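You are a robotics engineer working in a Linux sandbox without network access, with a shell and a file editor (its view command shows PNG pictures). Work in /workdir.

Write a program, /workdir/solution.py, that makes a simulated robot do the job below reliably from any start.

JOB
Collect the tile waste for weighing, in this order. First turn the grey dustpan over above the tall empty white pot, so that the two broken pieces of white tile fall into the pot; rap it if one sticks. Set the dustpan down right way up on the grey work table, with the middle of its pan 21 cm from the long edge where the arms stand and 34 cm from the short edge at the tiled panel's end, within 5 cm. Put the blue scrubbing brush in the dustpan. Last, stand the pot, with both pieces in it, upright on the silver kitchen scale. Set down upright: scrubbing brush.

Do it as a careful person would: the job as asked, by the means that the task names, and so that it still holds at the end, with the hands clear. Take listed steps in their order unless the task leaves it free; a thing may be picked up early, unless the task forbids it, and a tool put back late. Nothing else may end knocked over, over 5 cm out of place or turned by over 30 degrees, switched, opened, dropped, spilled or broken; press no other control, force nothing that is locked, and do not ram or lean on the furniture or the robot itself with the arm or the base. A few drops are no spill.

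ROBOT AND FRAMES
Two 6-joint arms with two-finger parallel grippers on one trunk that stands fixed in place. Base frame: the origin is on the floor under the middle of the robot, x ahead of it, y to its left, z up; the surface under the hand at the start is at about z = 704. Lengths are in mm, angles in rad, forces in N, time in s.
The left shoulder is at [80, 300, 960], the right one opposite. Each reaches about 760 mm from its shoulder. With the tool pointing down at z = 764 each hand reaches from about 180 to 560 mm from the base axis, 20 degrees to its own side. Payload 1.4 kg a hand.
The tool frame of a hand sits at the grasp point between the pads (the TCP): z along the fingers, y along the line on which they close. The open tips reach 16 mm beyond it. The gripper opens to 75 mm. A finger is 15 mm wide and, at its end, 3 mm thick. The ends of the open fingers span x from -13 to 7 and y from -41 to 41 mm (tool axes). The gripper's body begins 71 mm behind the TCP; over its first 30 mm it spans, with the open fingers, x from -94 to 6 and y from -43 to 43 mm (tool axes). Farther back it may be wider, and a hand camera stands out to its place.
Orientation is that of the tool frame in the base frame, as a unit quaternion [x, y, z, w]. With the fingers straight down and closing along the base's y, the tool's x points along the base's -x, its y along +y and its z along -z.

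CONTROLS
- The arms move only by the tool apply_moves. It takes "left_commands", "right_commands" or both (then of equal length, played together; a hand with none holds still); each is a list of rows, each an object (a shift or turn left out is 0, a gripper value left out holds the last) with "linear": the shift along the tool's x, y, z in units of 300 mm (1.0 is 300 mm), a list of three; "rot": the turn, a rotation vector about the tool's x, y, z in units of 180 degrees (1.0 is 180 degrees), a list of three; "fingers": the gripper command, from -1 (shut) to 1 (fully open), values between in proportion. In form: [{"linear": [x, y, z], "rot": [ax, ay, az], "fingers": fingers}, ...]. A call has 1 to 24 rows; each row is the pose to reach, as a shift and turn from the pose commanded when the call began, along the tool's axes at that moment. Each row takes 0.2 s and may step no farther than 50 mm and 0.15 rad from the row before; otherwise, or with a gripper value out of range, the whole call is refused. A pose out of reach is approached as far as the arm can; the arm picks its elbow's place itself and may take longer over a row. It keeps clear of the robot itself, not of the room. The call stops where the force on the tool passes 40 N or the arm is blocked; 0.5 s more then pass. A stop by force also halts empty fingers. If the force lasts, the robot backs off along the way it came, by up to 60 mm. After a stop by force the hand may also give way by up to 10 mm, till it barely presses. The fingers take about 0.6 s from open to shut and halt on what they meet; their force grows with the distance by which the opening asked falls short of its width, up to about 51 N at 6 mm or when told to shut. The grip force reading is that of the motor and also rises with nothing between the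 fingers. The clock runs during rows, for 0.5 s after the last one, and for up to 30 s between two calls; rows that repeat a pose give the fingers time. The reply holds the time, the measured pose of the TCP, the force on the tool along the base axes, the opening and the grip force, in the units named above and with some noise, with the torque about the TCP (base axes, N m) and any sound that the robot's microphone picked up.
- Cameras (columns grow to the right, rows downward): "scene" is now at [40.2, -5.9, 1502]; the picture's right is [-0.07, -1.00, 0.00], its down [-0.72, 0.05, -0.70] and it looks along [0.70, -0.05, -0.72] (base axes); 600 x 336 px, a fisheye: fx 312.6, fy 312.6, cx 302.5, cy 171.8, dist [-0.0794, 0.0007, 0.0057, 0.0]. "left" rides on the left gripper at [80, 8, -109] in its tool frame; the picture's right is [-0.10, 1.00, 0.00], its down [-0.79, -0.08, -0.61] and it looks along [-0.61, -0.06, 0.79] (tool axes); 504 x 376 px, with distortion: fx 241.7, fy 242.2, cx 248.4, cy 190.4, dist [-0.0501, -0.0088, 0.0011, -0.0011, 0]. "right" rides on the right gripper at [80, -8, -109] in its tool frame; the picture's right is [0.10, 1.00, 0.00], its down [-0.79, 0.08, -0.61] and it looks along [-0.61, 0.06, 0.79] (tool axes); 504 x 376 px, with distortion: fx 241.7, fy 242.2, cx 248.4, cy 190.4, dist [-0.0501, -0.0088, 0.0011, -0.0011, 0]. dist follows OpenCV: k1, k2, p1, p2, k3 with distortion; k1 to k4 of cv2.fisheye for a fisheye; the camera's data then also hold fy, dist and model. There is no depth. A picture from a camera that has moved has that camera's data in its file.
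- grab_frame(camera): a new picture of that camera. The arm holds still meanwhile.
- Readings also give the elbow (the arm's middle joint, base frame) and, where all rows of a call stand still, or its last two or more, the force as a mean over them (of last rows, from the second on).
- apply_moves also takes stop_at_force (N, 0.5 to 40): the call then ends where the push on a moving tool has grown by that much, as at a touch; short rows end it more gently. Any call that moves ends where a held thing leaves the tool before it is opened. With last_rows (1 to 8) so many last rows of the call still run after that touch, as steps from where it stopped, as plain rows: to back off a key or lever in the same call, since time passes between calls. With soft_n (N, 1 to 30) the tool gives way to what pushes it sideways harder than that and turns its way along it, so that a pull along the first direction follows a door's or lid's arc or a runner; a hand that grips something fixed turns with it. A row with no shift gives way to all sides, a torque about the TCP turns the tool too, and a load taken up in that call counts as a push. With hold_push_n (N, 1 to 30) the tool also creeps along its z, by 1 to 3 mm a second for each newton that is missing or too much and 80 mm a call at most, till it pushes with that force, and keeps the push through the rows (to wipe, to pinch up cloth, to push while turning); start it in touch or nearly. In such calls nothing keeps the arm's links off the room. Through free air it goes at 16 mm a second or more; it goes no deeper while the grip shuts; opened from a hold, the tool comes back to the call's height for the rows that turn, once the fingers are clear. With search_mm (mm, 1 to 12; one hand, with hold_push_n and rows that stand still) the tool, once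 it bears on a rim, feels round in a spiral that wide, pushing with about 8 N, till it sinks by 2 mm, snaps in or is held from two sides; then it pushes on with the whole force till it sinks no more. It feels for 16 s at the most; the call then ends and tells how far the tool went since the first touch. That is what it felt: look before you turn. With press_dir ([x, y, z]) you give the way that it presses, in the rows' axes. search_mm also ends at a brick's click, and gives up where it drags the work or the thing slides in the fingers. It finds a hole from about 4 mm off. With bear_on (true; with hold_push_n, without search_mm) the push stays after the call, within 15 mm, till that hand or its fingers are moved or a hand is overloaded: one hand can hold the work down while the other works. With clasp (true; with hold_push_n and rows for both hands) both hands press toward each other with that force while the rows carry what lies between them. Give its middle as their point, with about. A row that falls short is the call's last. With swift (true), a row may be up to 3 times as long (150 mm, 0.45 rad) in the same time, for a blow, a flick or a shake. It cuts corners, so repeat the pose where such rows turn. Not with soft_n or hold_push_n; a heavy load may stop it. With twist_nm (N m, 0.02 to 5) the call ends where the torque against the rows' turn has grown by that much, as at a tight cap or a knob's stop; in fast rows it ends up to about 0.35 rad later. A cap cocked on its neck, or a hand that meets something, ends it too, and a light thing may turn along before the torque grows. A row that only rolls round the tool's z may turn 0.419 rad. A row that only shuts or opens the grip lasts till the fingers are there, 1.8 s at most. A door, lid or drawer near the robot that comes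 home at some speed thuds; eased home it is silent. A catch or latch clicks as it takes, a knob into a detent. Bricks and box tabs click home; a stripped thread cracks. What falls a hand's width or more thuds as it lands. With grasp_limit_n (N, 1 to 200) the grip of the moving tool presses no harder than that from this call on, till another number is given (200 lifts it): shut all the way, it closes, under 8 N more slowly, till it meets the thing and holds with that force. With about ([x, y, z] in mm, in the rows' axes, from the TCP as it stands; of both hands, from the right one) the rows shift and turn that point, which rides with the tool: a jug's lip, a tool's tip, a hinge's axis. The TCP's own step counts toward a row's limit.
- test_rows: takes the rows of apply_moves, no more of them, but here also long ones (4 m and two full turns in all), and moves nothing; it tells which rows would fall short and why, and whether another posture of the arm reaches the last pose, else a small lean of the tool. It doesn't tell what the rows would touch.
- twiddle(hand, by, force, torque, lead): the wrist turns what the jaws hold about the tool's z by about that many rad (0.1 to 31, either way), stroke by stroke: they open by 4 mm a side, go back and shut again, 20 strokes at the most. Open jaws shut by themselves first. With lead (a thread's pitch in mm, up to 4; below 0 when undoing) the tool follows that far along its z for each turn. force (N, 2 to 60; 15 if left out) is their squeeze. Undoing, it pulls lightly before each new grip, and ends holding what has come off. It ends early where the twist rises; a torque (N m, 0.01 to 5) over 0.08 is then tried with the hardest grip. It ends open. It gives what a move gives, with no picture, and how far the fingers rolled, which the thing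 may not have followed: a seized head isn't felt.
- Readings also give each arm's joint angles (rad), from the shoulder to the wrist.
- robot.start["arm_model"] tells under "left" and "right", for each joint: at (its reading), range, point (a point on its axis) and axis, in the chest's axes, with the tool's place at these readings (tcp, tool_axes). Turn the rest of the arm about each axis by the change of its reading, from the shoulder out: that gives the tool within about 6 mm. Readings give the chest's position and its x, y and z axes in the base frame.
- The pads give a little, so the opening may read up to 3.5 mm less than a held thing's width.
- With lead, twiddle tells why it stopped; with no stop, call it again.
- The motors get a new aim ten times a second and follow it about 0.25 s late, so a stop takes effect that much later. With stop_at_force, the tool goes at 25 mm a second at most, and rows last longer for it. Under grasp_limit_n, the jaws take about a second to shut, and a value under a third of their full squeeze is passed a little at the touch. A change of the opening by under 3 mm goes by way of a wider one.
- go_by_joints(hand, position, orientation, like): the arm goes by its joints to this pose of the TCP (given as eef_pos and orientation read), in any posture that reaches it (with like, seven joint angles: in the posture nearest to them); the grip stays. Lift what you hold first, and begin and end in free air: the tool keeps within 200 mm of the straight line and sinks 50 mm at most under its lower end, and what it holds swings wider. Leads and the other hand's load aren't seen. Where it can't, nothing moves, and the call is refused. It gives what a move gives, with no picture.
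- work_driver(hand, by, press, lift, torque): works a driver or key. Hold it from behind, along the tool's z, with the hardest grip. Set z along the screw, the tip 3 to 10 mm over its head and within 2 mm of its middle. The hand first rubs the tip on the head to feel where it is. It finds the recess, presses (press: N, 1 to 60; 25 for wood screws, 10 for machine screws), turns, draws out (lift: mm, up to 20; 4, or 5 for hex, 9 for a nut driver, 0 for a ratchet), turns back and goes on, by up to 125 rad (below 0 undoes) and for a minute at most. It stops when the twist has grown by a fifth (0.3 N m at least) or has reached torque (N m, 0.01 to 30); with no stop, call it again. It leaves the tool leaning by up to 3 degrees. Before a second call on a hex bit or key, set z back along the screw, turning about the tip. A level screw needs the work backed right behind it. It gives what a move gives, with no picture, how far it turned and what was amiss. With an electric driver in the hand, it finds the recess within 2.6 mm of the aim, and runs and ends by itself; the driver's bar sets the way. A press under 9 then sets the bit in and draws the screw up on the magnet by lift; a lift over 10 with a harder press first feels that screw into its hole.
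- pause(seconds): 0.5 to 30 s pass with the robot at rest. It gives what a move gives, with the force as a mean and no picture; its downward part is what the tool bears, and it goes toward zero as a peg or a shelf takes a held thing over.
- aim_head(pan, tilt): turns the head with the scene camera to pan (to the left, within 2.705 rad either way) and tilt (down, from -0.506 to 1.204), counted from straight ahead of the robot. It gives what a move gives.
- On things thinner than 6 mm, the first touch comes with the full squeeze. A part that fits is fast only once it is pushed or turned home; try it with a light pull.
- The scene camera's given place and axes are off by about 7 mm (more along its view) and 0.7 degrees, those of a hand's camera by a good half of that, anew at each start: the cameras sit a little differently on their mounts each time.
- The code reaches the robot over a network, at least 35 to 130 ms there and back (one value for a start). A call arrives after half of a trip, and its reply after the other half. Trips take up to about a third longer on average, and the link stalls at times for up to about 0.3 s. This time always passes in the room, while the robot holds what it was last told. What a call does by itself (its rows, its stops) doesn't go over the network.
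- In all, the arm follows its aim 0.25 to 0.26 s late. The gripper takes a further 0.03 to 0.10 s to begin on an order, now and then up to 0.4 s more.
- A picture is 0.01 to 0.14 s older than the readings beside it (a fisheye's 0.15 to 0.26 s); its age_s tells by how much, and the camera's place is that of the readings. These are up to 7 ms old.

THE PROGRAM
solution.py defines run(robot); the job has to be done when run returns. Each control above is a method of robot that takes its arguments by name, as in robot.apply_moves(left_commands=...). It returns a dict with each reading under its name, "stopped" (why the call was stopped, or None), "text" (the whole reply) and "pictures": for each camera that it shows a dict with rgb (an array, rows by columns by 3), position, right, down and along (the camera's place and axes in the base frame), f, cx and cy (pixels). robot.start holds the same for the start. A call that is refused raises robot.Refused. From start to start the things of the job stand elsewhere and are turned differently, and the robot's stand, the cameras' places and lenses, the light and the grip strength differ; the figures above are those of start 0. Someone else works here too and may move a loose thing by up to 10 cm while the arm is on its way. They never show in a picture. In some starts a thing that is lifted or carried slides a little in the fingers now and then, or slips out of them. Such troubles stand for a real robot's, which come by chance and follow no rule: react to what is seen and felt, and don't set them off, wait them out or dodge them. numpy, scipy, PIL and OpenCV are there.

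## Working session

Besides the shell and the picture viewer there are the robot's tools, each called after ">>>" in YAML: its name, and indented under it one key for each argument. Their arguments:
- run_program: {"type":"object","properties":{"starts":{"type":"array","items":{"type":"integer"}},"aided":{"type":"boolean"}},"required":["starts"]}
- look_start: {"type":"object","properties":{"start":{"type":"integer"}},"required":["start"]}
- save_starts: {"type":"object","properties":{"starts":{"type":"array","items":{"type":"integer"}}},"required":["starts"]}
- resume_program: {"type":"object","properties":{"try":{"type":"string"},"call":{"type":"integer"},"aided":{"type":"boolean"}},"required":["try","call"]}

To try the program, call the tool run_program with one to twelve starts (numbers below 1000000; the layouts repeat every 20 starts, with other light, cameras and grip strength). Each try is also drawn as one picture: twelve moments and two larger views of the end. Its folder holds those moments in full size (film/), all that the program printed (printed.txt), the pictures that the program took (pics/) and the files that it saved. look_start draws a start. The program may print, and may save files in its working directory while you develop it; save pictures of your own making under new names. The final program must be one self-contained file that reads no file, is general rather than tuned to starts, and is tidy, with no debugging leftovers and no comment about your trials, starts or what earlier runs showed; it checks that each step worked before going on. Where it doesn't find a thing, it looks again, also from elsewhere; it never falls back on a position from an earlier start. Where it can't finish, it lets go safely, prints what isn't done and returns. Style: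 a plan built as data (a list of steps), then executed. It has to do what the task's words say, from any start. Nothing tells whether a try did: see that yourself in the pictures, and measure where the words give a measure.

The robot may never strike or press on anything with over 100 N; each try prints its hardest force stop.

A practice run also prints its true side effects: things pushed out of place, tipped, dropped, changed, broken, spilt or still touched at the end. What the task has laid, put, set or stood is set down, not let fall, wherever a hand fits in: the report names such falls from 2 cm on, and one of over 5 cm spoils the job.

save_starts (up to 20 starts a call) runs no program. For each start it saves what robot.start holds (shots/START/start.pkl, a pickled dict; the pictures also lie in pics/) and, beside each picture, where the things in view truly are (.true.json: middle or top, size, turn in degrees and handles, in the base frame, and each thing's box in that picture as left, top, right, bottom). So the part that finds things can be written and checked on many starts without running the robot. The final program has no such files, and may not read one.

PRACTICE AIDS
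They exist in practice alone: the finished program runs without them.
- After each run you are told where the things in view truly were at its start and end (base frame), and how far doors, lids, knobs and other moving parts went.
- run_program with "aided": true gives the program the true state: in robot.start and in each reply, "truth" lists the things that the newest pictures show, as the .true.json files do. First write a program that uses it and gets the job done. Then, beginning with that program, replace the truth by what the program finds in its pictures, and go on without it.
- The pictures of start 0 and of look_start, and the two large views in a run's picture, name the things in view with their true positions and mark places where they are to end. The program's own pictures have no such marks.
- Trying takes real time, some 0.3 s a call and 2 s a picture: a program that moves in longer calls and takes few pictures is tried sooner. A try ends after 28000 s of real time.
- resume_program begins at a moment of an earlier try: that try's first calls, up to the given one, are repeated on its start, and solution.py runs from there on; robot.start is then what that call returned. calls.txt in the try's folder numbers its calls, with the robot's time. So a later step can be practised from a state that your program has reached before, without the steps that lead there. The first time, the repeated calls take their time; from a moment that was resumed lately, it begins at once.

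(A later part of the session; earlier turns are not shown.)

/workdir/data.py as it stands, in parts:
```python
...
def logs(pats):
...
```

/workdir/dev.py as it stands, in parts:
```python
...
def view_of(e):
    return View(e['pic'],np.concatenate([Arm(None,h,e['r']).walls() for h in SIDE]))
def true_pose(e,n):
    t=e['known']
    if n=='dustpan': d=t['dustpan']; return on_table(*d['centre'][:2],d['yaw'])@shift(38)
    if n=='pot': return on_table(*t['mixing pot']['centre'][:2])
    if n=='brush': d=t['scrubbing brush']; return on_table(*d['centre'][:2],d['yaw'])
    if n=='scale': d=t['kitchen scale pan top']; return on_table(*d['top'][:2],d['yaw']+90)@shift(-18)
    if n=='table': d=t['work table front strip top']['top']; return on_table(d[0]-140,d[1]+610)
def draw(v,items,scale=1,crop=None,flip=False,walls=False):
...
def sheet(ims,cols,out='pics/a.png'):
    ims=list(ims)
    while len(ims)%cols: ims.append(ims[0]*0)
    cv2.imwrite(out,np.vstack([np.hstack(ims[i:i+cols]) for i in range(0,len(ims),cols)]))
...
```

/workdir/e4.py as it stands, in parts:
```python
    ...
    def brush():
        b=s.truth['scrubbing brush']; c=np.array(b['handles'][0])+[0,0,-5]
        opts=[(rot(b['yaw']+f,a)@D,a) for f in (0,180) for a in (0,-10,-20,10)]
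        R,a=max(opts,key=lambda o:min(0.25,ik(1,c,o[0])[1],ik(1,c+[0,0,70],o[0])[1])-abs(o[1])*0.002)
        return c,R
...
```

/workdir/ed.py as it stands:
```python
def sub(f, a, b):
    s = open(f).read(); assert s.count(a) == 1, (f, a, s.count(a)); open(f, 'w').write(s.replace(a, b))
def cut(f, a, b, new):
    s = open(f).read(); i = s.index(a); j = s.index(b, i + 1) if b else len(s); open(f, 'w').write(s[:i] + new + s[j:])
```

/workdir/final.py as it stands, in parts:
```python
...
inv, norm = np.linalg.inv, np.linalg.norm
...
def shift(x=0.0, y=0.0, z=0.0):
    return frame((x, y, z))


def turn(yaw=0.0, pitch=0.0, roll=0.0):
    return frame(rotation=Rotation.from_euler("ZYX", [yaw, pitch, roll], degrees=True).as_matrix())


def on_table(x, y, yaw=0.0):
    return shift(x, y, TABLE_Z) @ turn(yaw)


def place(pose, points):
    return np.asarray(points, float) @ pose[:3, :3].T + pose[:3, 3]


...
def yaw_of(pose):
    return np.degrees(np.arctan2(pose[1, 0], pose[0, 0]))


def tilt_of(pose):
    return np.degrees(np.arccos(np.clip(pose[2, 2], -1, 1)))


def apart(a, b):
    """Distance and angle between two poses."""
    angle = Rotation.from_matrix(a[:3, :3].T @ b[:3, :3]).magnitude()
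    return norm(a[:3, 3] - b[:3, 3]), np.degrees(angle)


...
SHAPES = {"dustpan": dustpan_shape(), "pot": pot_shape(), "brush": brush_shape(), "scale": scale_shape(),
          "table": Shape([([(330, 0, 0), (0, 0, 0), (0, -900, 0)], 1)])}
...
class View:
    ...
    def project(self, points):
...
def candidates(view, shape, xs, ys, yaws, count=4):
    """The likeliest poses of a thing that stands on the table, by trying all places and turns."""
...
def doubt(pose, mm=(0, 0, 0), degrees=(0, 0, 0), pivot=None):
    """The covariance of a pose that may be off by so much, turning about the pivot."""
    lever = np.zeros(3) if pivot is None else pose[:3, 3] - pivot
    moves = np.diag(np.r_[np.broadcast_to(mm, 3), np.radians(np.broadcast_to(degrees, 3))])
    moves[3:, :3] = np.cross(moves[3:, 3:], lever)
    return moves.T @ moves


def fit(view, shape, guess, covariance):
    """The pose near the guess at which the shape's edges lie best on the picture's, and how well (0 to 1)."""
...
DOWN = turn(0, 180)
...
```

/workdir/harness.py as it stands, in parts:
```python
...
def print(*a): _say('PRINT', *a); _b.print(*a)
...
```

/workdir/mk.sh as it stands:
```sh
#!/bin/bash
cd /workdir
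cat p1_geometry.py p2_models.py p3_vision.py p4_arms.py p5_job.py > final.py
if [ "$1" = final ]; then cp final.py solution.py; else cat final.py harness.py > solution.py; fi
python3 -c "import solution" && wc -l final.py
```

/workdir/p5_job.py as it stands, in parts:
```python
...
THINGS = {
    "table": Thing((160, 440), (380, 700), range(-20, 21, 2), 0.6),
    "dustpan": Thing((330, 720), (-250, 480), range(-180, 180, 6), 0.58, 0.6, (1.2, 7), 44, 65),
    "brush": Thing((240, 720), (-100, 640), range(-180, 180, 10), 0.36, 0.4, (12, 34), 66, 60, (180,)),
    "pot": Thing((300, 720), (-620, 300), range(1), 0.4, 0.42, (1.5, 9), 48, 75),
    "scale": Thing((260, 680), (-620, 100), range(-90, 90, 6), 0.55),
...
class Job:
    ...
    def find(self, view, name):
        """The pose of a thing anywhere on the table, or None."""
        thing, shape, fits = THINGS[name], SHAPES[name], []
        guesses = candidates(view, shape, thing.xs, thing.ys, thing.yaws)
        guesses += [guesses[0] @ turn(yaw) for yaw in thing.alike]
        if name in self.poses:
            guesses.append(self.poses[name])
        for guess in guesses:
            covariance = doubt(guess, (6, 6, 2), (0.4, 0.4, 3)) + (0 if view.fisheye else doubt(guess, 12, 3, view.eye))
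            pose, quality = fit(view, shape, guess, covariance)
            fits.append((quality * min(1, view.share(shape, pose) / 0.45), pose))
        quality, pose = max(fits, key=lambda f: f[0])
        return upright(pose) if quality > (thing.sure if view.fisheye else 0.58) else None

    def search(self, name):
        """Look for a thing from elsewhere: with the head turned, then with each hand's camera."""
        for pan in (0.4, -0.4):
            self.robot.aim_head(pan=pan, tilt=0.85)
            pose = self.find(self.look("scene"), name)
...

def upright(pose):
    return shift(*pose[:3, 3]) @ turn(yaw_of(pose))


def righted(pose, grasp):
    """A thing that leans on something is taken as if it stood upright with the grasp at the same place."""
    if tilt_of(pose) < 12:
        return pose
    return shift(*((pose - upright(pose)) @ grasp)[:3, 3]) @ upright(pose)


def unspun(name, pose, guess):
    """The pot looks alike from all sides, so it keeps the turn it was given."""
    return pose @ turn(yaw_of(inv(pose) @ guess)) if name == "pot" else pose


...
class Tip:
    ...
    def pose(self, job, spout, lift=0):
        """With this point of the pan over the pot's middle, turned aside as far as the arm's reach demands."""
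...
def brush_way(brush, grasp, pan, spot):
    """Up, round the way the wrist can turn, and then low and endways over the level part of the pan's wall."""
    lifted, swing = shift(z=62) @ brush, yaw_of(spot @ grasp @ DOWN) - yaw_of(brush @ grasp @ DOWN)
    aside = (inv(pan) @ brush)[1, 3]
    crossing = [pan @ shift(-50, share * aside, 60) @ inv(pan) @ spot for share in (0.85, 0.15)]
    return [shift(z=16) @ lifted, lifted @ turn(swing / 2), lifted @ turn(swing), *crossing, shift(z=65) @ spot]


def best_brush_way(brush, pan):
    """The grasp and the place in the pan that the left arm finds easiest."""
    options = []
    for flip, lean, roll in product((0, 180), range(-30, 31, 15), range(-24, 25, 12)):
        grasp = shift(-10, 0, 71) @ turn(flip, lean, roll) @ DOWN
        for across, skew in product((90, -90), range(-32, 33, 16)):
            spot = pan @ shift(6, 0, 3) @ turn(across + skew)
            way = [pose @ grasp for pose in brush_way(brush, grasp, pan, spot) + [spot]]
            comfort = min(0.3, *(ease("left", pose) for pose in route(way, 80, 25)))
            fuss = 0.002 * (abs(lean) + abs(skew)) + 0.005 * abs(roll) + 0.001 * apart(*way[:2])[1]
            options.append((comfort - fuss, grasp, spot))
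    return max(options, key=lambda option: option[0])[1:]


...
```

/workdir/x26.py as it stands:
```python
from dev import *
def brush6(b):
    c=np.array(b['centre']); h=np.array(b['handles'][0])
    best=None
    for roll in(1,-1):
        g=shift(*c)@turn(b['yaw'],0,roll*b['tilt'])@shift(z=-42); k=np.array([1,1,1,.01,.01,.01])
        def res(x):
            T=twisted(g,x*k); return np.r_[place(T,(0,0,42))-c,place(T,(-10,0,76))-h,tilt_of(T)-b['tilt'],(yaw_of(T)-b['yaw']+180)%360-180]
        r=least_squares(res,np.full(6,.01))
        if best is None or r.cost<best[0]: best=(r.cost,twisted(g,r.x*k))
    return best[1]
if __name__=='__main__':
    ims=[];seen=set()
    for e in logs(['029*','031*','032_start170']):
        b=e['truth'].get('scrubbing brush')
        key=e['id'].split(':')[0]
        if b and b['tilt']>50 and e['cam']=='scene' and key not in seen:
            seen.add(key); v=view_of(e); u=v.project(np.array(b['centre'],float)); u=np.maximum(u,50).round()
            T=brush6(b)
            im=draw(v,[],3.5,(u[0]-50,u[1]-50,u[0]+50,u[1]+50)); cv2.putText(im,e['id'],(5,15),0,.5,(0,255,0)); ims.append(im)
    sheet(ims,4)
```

```bash
cd /workdir; cat > x31.py <<'E'
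from x26 import *
seen=set(); ims=[]
for e in logs(['029*','03*']):
    b=e['truth'].get('scrubbing brush')
    if b and 6<b['tilt']<60 and e['cam']=='scene' and 'survey' in e['tag']:
        key=(e['id'].split(':')[0],tuple(np.round(np.array(b['centre'])/5)))
        if key in seen: continue
        seen.add(key)
        T=brush6(b); pan=true_pose(e,'dustpan')
        print(e['id'],T[:3,3],Rotation.from_matrix(T[:3,:3]).as_euler('ZYX',degrees=True),'in pan',place(inv(pan),T[:3,3]))
        v=view_of(e); u=v.project(np.array(b['centre'],float)); u=np.maximum(u,50).round()
        im=draw(v,[],3,(u[0]-50,u[1]-50,u[0]+50,u[1]+50)); cv2.putText(im,e['id'],(5,15),0,.5,(0,255,0)); ims.append(im)
sheet(ims,5)
E
python3 x31.py
```

```text
029_start1:10 [606.3 135.6 718.2] [54.  -0.6 24. ] in pan [36.3 60.9 14.2]
029_start21:11 [661.9 224.4 711.4] [140.   -0.9  17.9] in pan [ 91.9 145.4   7.4]
031_start145:21 [430.  314.8 734.7] [ 79.  -22.    0.1] in pan [-36.3  72.8  30.7]
031_start146:18 [619.9 285.6 718.3] [64.  -3.1 16.6] in pan [68.3 94.5 14.3]
031_start146:27 [616.7 286.9 718.3] [64.  -2.1 16.9] in pan [68.7 92.9 14.3]
031_start149:24 [462.5 238.5 728.5] [ 86.  -17.    0.6] in pan [-47.5  47.5  24.5]
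037_start180:18 [408.2 383.7 738.2] [-98.  -26.8   4. ] in pan [-49.3 147.5  34.2]
037_start181:23 [509.2 251.  730.9] [ 91.  -19.   -0.6] in pan [-45.8  57.8  26.9]
037_start185:18 [417.  314.7 733.2] [ 90.  -20.9  -0. ] in pan [-50.2  71.5  29.2]
037_start185:27 [416.  305.  730.9] [ 90. -19.  -0.] in pan [-51.1  61.7  26.9]
037_start186:18 [513.2 332.5 739.7] [91.  28.3  0.2] in pan [-39.8 145.5  35.7]
037_start187:19 [402.  351.9 732.6] [-88.  -22.9   0.5] in pan [-56.  167.9  28.6]
037_start188:26 [502.2 203.8 732.2] [ 91.  -19.9  -0.6] in pan [-49.9  64.6  28.2]
037_start189:34 [468.4 345.6 736.8] [92.  26.1  0.4] in pan [-41.6 151.6  32.8]
037_start191:21 [464.2 301.8 732.2] [ 91.  -19.9  -0.6] in pan [-41.9  63.7  28.2]
```

View /workdir/pics/a.png

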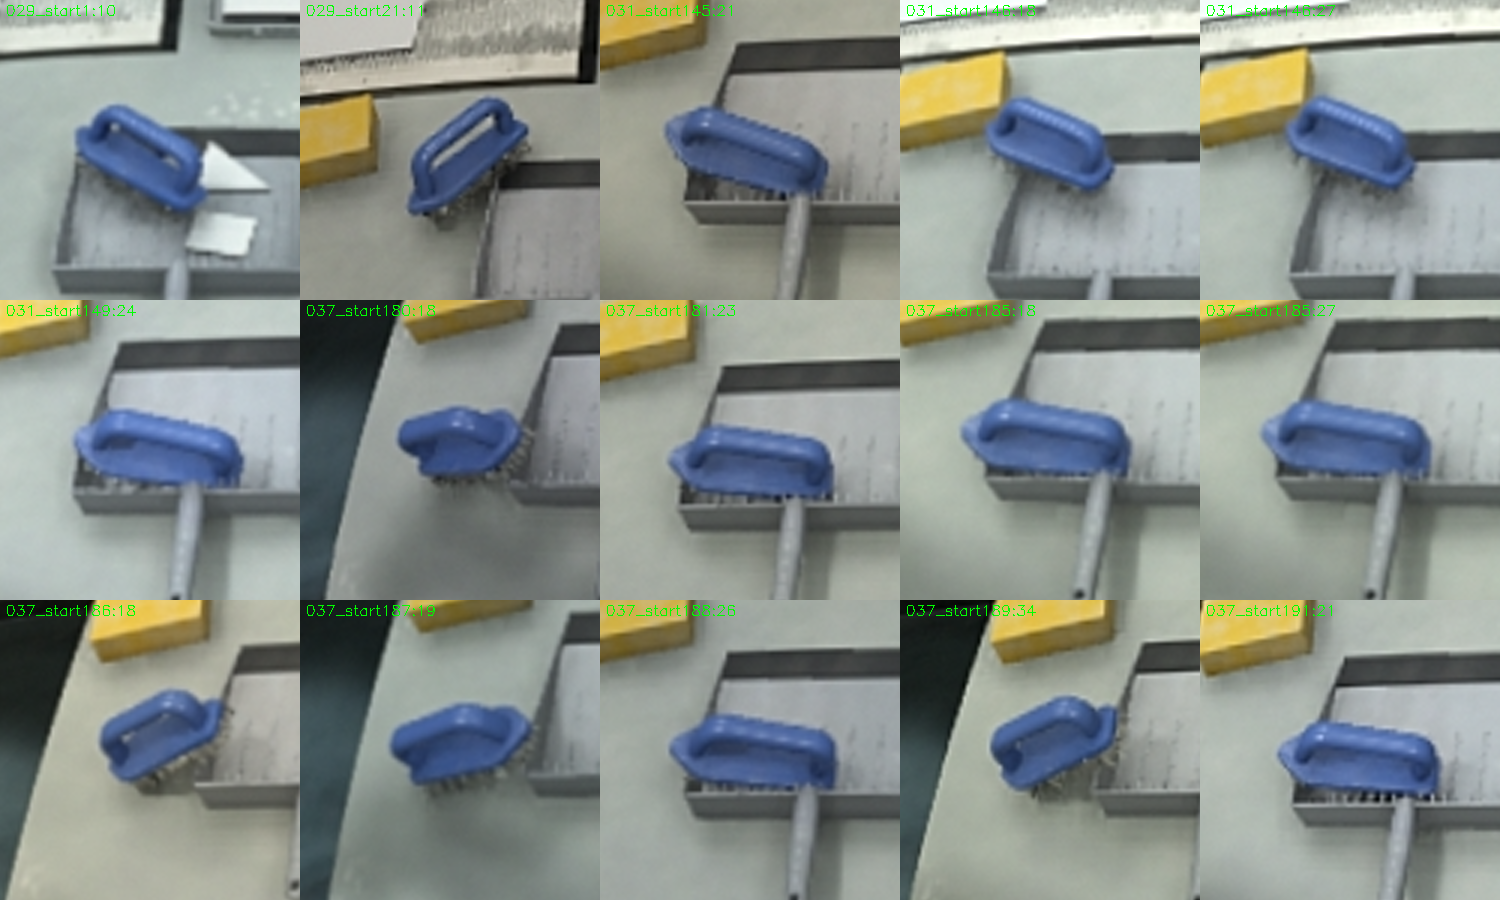

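```bash
cd /workdir; cat > x32.py <<'E'
from x26 import *
from multiprocessing import Pool
def propped(pose,pitch,eye):
    middle=place(pose,(0,0,50)); ray=eye-middle
    return shift(*(middle+ray/ray[2]*27))@turn(yaw_of(pose),pitch)@shift(z=-50)
def job(e):
    v=view_of(e); v.eye=e.get('eye',v.eye); sh=SHAPES['brush']; th=THINGS['brush']
    T=brush6(e['truth']['scrubbing brush'])
    gs=candidates(v,sh,th.xs,th.ys,th.yaws); gs+=[gs[0]@turn(180)]
    fs=[fit(v,sh,g,doubt(g,(6,6,2),(.4,.4,3))) for g in gs]
    P,q=max(fs,key=lambda f:f[1])
    alt=[]
    for yaw,pitch in product((0,180),(-22,22)):
        g=propped(P@turn(yaw),pitch,v.eye); alt.append(fit(v,sh,g,doubt(g,(4,4,3),4,place(g,(0,0,50)))))
    A,a=max(alt,key=lambda f:f[1])
    eu=lambda T:Rotation.from_matrix(T[:3,:3]).as_euler('ZYX',degrees=True).round()
    h=lambda X:(place(X,(-10,0,71))-place(T,(-10,0,71))).round()
    return f"{e['id']} true {eu(T)} up {q:.2f} {eu(P)[0]} {h(P)} lean {a:.2f} {eu(A)} {h(A)} gain {a-q:.2f}",tilt_of(T),a-q
es=[];seen=set()
for e in logs(['029*','03*']):
    b=e['truth'].get('scrubbing brush')
    if b and b['tilt']<60 and e['cam']=='scene' and 'survey' in e['tag']:
        key=(e['id'].split(':')[0],tuple(np.round(np.array(b['centre'])/10)))
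        if key in seen: continue
        seen.add(key); es.append(e)
with Pool(8) as p: R=p.map(job,es)
for s,t,g in R:
    if t>6 or g>0.0: print(s)
print(len(R),np.percentile([g for s,t,g in R if t<6],[0,50,90,99,100])*100)
E
nproc; time python3 x32.py
```

```text
2
029_start1:10 true [54. -1. 24.] up 0.49 54.0 [-0. 27. -7.] lean 0.48 [ 59. -18.   1.] [-21.  12.  17.] gain -0.01
029_start13:0 true [87. -0. -0.] up 0.64 87.0 [11. 19.  1.] lean 0.69 [84.  4.  4.] [-7.  5. 30.] gain 0.05
029_start21:11 true [140.  -1.  18.] up 0.70 140.0 [ -0. -10.  -2.] lean 0.74 [146.  -8.   6.] [-17. -20.  24.] gain 0.04
030_start148:38 true [90.  0. -0.] up 0.71 90.0 [ 0.  8. -1.] lean 0.78 [86.  8.  2.] [-19.   8.  26.] gain 0.07
031_start145:0 true [85. -0. -0.] up 0.70 87.0 [ 1. 16.  2.] lean 0.75 [84.  3.  0.] [-17.  -2.  29.] gain 0.05
031_start145:21 true [ 79. -22.   0.] up 0.62 -105.0 [ 22.  41. -21.] lean 0.75 [ 79. -23.   1.] [2. 8. 2.] gain 0.14
031_start146:0 true [118.   0.  -0.] up 0.67 119.0 [17. 17.  2.] lean 0.70 [112.   8.   1.] [-4.  3. 31.] gain 0.03
031_start146:18 true [64. -3. 17.] up 0.52 63.0 [ 21.  24. -10.] lean 0.64 [ 70. -18.   5.] [ 5.  4. 12.] gain 0.12
031_start146:39 true [75.  0.  0.] up 0.62 75.0 [20. 14. -2.] lean 0.78 [71.  5.  5.] [ 2.  9. 28.] gain 0.16
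031_start149:24 true [ 86. -17.   1.] up 0.53 82.0 [ 21.  17. -17.] lean 0.72 [ 88. -18.  -1.] [ 5. -4.  6.] gain 0.19
031_start149:29 true [89.  0. -0.] up 0.76 90.0 [ 5. -5.  0.] lean 0.78 [86.  8.  2.] [-13.  -7.  28.] gain 0.02
032_start160:20 true [-90.  -0.   0.] up 0.77 -90.0 [13.  2. -1.] lean 0.79 [-95.  -7.  -1.] [-2. -3. 24.] gain 0.02
032_start161:24 true [90. -0.  0.] up 0.64 90.0 [ 9.  1. -2.] lean 0.70 [84. 10.  5.] [-11.  -1.  28.] gain 0.06
032_start163:26 true [-58.   0.   0.] up 0.72 -59.0 [ 19. -12.  -1.] lean 0.75 [-53.   8.  -3.] [  1. -20.  27.] gain 0.03
032_start165:0 true [85. -0. -0.] up 0.62 85.0 [10.  3.  3.] lean 0.70 [83.  4.  3.] [ -7. -13.  31.] gain 0.08
032_start165:19 true [87.  0. -0.] up 0.75 89.0 [14.  4. -1.] lean 0.76 [84.  8.  3.] [-2. -0. 25.] gain 0.01
032_start168:25 true [89. -0. -0.] up 0.72 90.0 [-0.  4. -2.] lean 0.77 [84. 10.  3.] [-19.   5.  27.] gain 0.05
032_start171:19 true [90.  0.  0.] up 0.81 90.0 [ 7. 13. -1.] lean 0.82 [87.  6.  1.] [-10.   7.  26.] gain 0.00
037_start180:18 true [-98. -27.   4.] up 0.49 -82.0 [ 29.  13. -22.] lean 0.85 [-97. -25.   2.] [19. -4. -3.] gain 0.35
037_start181:23 true [ 91. -19.  -1.] up 0.61 84.0 [ 10.  23. -18.] lean 0.81 [ 91. -17.   1.] [-6.  4.  6.] gain 0.20
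037_start183:0 true [-26.   0.  -0.] up 0.82 -27.0 [21.  3.  4.] lean 0.83 [-22.   7.  -0.] [  6. -14.  31.] gain 0.01
037_start183:26 true [-64.   0.   0.] up 0.70 -68.0 [24.  3. -0.] lean 0.76 [-61.   8.  -1.] [ 4. -9. 28.] gain 0.06
037_start183:31 true [-90.   0.   0.] up 0.61 -90.0 [21.  1. -0.] lean 0.77 [-95.  -7.  -5.] [ 3. -2. 28.] gain 0.16
037_start185:0 true [85. -0. -0.] up 0.62 85.0 [12.  9.  1.] lean 0.71 [83.  3.  3.] [-5. -7. 29.] gain 0.10
037_start185:18 true [ 90. -21.  -0.] up 0.56 86.0 [ 23.  33. -19.] lean 0.74 [ 90. -20.   2.] [10.  6.  3.] gain 0.18
037_start185:27 true [ 90. -19.  -0.] up 0.58 87.0 [ 24.  31. -18.] lean 0.71 [ 89. -18.  -0.] [9. 5. 5.] gain 0.14
037_start185:36 true [86.  0. -0.] up 0.53 86.0 [16. 11. -3.] lean 0.58 [ 95. -16.  -9.] [ 1. -9. 19.] gain 0.05
037_start185:42 true [90. -0. -0.] up 0.74 90.0 [11.  7. -1.] lean 0.74 [86.  8.  1.] [-6.  1. 27.] gain 0.00
037_start186:18 true [91. 28.  0.] up 0.54 -59.0 [ 41.  23. -31.] lean 0.54 [106.  16.  -6.] [27. -6. -1.] gain 0.00
037_start187:19 true [-88. -23.   0.] up 0.57 -75.0 [ 19.   2. -18.] lean 0.84 [-89. -22.  -1.] [ 8. -9.  2.] gain 0.27
037_start187:25 true [-91.   0.   0.] up 0.77 -91.0 [10. -5. -1.] lean 0.77 [-97. -10.  -2.] [-5. -7. 23.] gain 0.00
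037_start188:26 true [ 91. -20.  -1.] up 0.61 84.0 [ 17.  17. -18.] lean 0.79 [ 89. -16.   0.] [2. 1. 5.] gain 0.18
037_start188:31 true [91.  0. -0.] up 0.76 90.0 [ 2. -4. -1.] lean 0.77 [85.  9.  2.] [-17.  -2.  28.] gain 0.01
037_start189:34 true [92. 26.  0.] up 0.48 -64.0 [ 24.  28. -29.] lean 0.57 [102.  17.  -2.] [10.  1.  1.] gain 0.09
037_start191:21 true [ 91. -20.  -1.] up 0.52 -94.0 [ 20.  28. -21.] lean 0.84 [ 91. -21.   2.] [ 5. -2.  3.] gain 0.32
97 [-16.3  -2.8   5.1  15.9  16. ]
real	1m26.648s
user	2m43.263s
sys	0m1.954s
```

```bash
cd /workdir; python3 - <<'E'
from ed import *
cut('x32.py','def propped','def job','''def propped(view,shape,pose):
    middle=place(pose,(0,0,50)); ray=view.eye-middle; out=[]
    for yaw,end in product((0,180),(-1,1)):
        g=shift(*(middle+ray/ray[2]*27))@turn(yaw_of(pose)+yaw,22*end)@shift(z=-50)
        out.append(fit(view,shape,g,doubt(g,(5,5,2),(0,0,11))+doubt(g,0,(3.5,3.5,0),place(g,(75*end,0,0)))))
    return out
''')
cut('x32.py','    alt=[]','    A,a','    alt=propped(v,sh,P)\n')
sub('x32.py','if t>6 or g>0.0','if t>6 or g>0.02')
E
time python3 x32.py
```

```text
029_start1:10 true [54. -1. 24.] up 0.49 54.0 [-0. 27. -7.] lean 0.50 [ 60. -19.   4.] [-15.  12.  11.] gain 0.02
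029_start13:0 true [87. -0. -0.] up 0.64 87.0 [11. 19.  1.] lean 0.67 [ 94. -18.  -1.] [-1.  1. 21.] gain 0.02
029_start21:11 true [140.  -1.  18.] up 0.70 140.0 [ -0. -10.  -2.] lean 0.65 [125.  19.   1.] [-24. -15.  24.] gain -0.04
031_start145:21 true [ 79. -22.   0.] up 0.62 -105.0 [ 22.  41. -21.] lean 0.78 [ 79. -20.   2.] [ 4. 10. -0.] gain 0.16
031_start146:18 true [64. -3. 17.] up 0.52 63.0 [ 21.  24. -10.] lean 0.63 [ 71. -20.   5.] [ 7.  4. 10.] gain 0.12
031_start149:24 true [ 86. -17.   1.] up 0.53 82.0 [ 21.  17. -17.] lean 0.73 [ 90. -22.  -1.] [ 4. -8.  4.] gain 0.20
037_start180:18 true [-98. -27.   4.] up 0.49 -82.0 [ 29.  13. -22.] lean 0.80 [-97. -24.   2.] [18. -4. -0.] gain 0.31
037_start181:23 true [ 91. -19.  -1.] up 0.61 84.0 [ 10.  23. -18.] lean 0.78 [ 95. -21.   1.] [-3.  2.  3.] gain 0.17
037_start185:0 true [85. -0. -0.] up 0.62 85.0 [12.  9.  1.] lean 0.64 [ 93. -20.   0.] [ -0. -11.  21.] gain 0.02
037_start185:18 true [ 90. -21.  -0.] up 0.56 86.0 [ 23.  33. -19.] lean 0.74 [ 91. -23.   2.] [11.  5.  3.] gain 0.18
037_start185:27 true [ 90. -19.  -0.] up 0.58 87.0 [ 24.  31. -18.] lean 0.73 [ 91. -22.   1.] [11.  4.  3.] gain 0.15
037_start186:18 true [91. 28.  0.] up 0.54 -59.0 [ 41.  23. -31.] lean 0.71 [94. 24. -5.] [22.  3. -0.] gain 0.17
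037_start187:19 true [-88. -23.   0.] up 0.57 -75.0 [ 19.   2. -18.] lean 0.82 [-89. -23.  -0.] [ 8. -9.  3.] gain 0.25
037_start188:26 true [ 91. -20.  -1.] up 0.61 84.0 [ 17.  17. -18.] lean 0.79 [ 92. -20.   0.] [ 3. -1.  2.] gain 0.18
037_start189:34 true [92. 26.  0.] up 0.48 -64.0 [ 24.  28. -29.] lean 0.81 [93. 24. -0.] [8. 8. 1.] gain 0.33
037_start191:21 true [ 91. -20.  -1.] up 0.52 -94.0 [ 20.  28. -21.] lean 0.82 [ 91. -20.   3.] [ 7. -0. -1.] gain 0.31
97 [-23.4 -12.6  -4.5   2.1   2.3]
real	1m23.891s
user	2m38.255s
sys	0m2.260s
```

```bash
cd /workdir; python3 - <<'E'
from ed import *
sub('p5_job.py','''        quality, pose = max(fits, key=lambda f: f[0])
        return upright(pose) if quality > (thing.sure if view.fisheye else 0.58) else None
''','''        quality, pose = max(fits, key=lambda f: f[0])
        if name == "brush" and view.fisheye:
            leaning, better = fit_propped(view, pose)
            if better > max(quality + 0.08, 0.6) and tilt_of(leaning) > 12:
                return leaning
        return upright(pose) if quality > (thing.sure if view.fisheye else 0.58) else None
''')
sub('p5_job.py','''def upright(pose):''','''def fit_propped(view, upright_pose):
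    """The brush's pose and its quality if, instead of standing there, it lies with one end up on a wall."""
    middle, fits = place(upright_pose, (0, 0, 50)), []
    raised = shift(*(middle + 27 * (view.eye - middle) / (view.eye - middle)[2]))
    for yaw, low_end in product((0, 180), (-1, 1)):
        guess = raised @ turn(yaw_of(upright_pose) + yaw, 22 * low_end) @ shift(z=-50)
        covariance = doubt(guess, (5, 5, 2), (0, 0, 11)) + doubt(guess, 0, (3.5, 3.5, 0), place(guess, (75 * low_end, 0, 0)))
        fits.append(fit(view, SHAPES["brush"], guess, covariance))
    return max(fits, key=lambda f: f[1])


def upright(pose):''')
cut('p5_job.py','def righted','def unspun','''def righted(pose, grasp):
    """A thing that leans to one side is taken as the closing fingers will set it right, about the grasp."""
    yaw, pitch, roll = Rotation.from_matrix(pose[:3, :3]).as_euler("ZYX", degrees=True)
    if abs(roll) < 12:
        return pose
    return shift(*place(pose, grasp[:3, 3])) @ turn(yaw, pitch) @ shift(*-grasp[:3, 3])


''')
sub('p5_job.py','''    lifted, swing = shift(z=62) @ brush, yaw_of(spot @ grasp @ DOWN) - yaw_of(brush @ grasp @ DOWN)
''','''    lifted = shift(z=62) @ on_table(*brush[:2, 3], yaw_of(brush))
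    swing = yaw_of(spot @ grasp @ DOWN) - yaw_of(lifted @ grasp @ DOWN)
''')
sub('p5_job.py','''            way = [pose @ grasp for pose in brush_way(brush, grasp, pan, spot) + [spot]]''','''            way = [pose @ grasp for pose in [brush, *brush_way(brush, grasp, pan, spot), spot]]''')
sub('p5_job.py','''0.001 * apart(*way[:2])[1]''','''0.001 * apart(*way[1:3])[1]''')
E
./mk.sh;  (cat final.py harness.py; echo 'MODE="slip"'; cat exp2.py) > solution.py; python3 -c "import solution"
```

```text
1052 final.py
```

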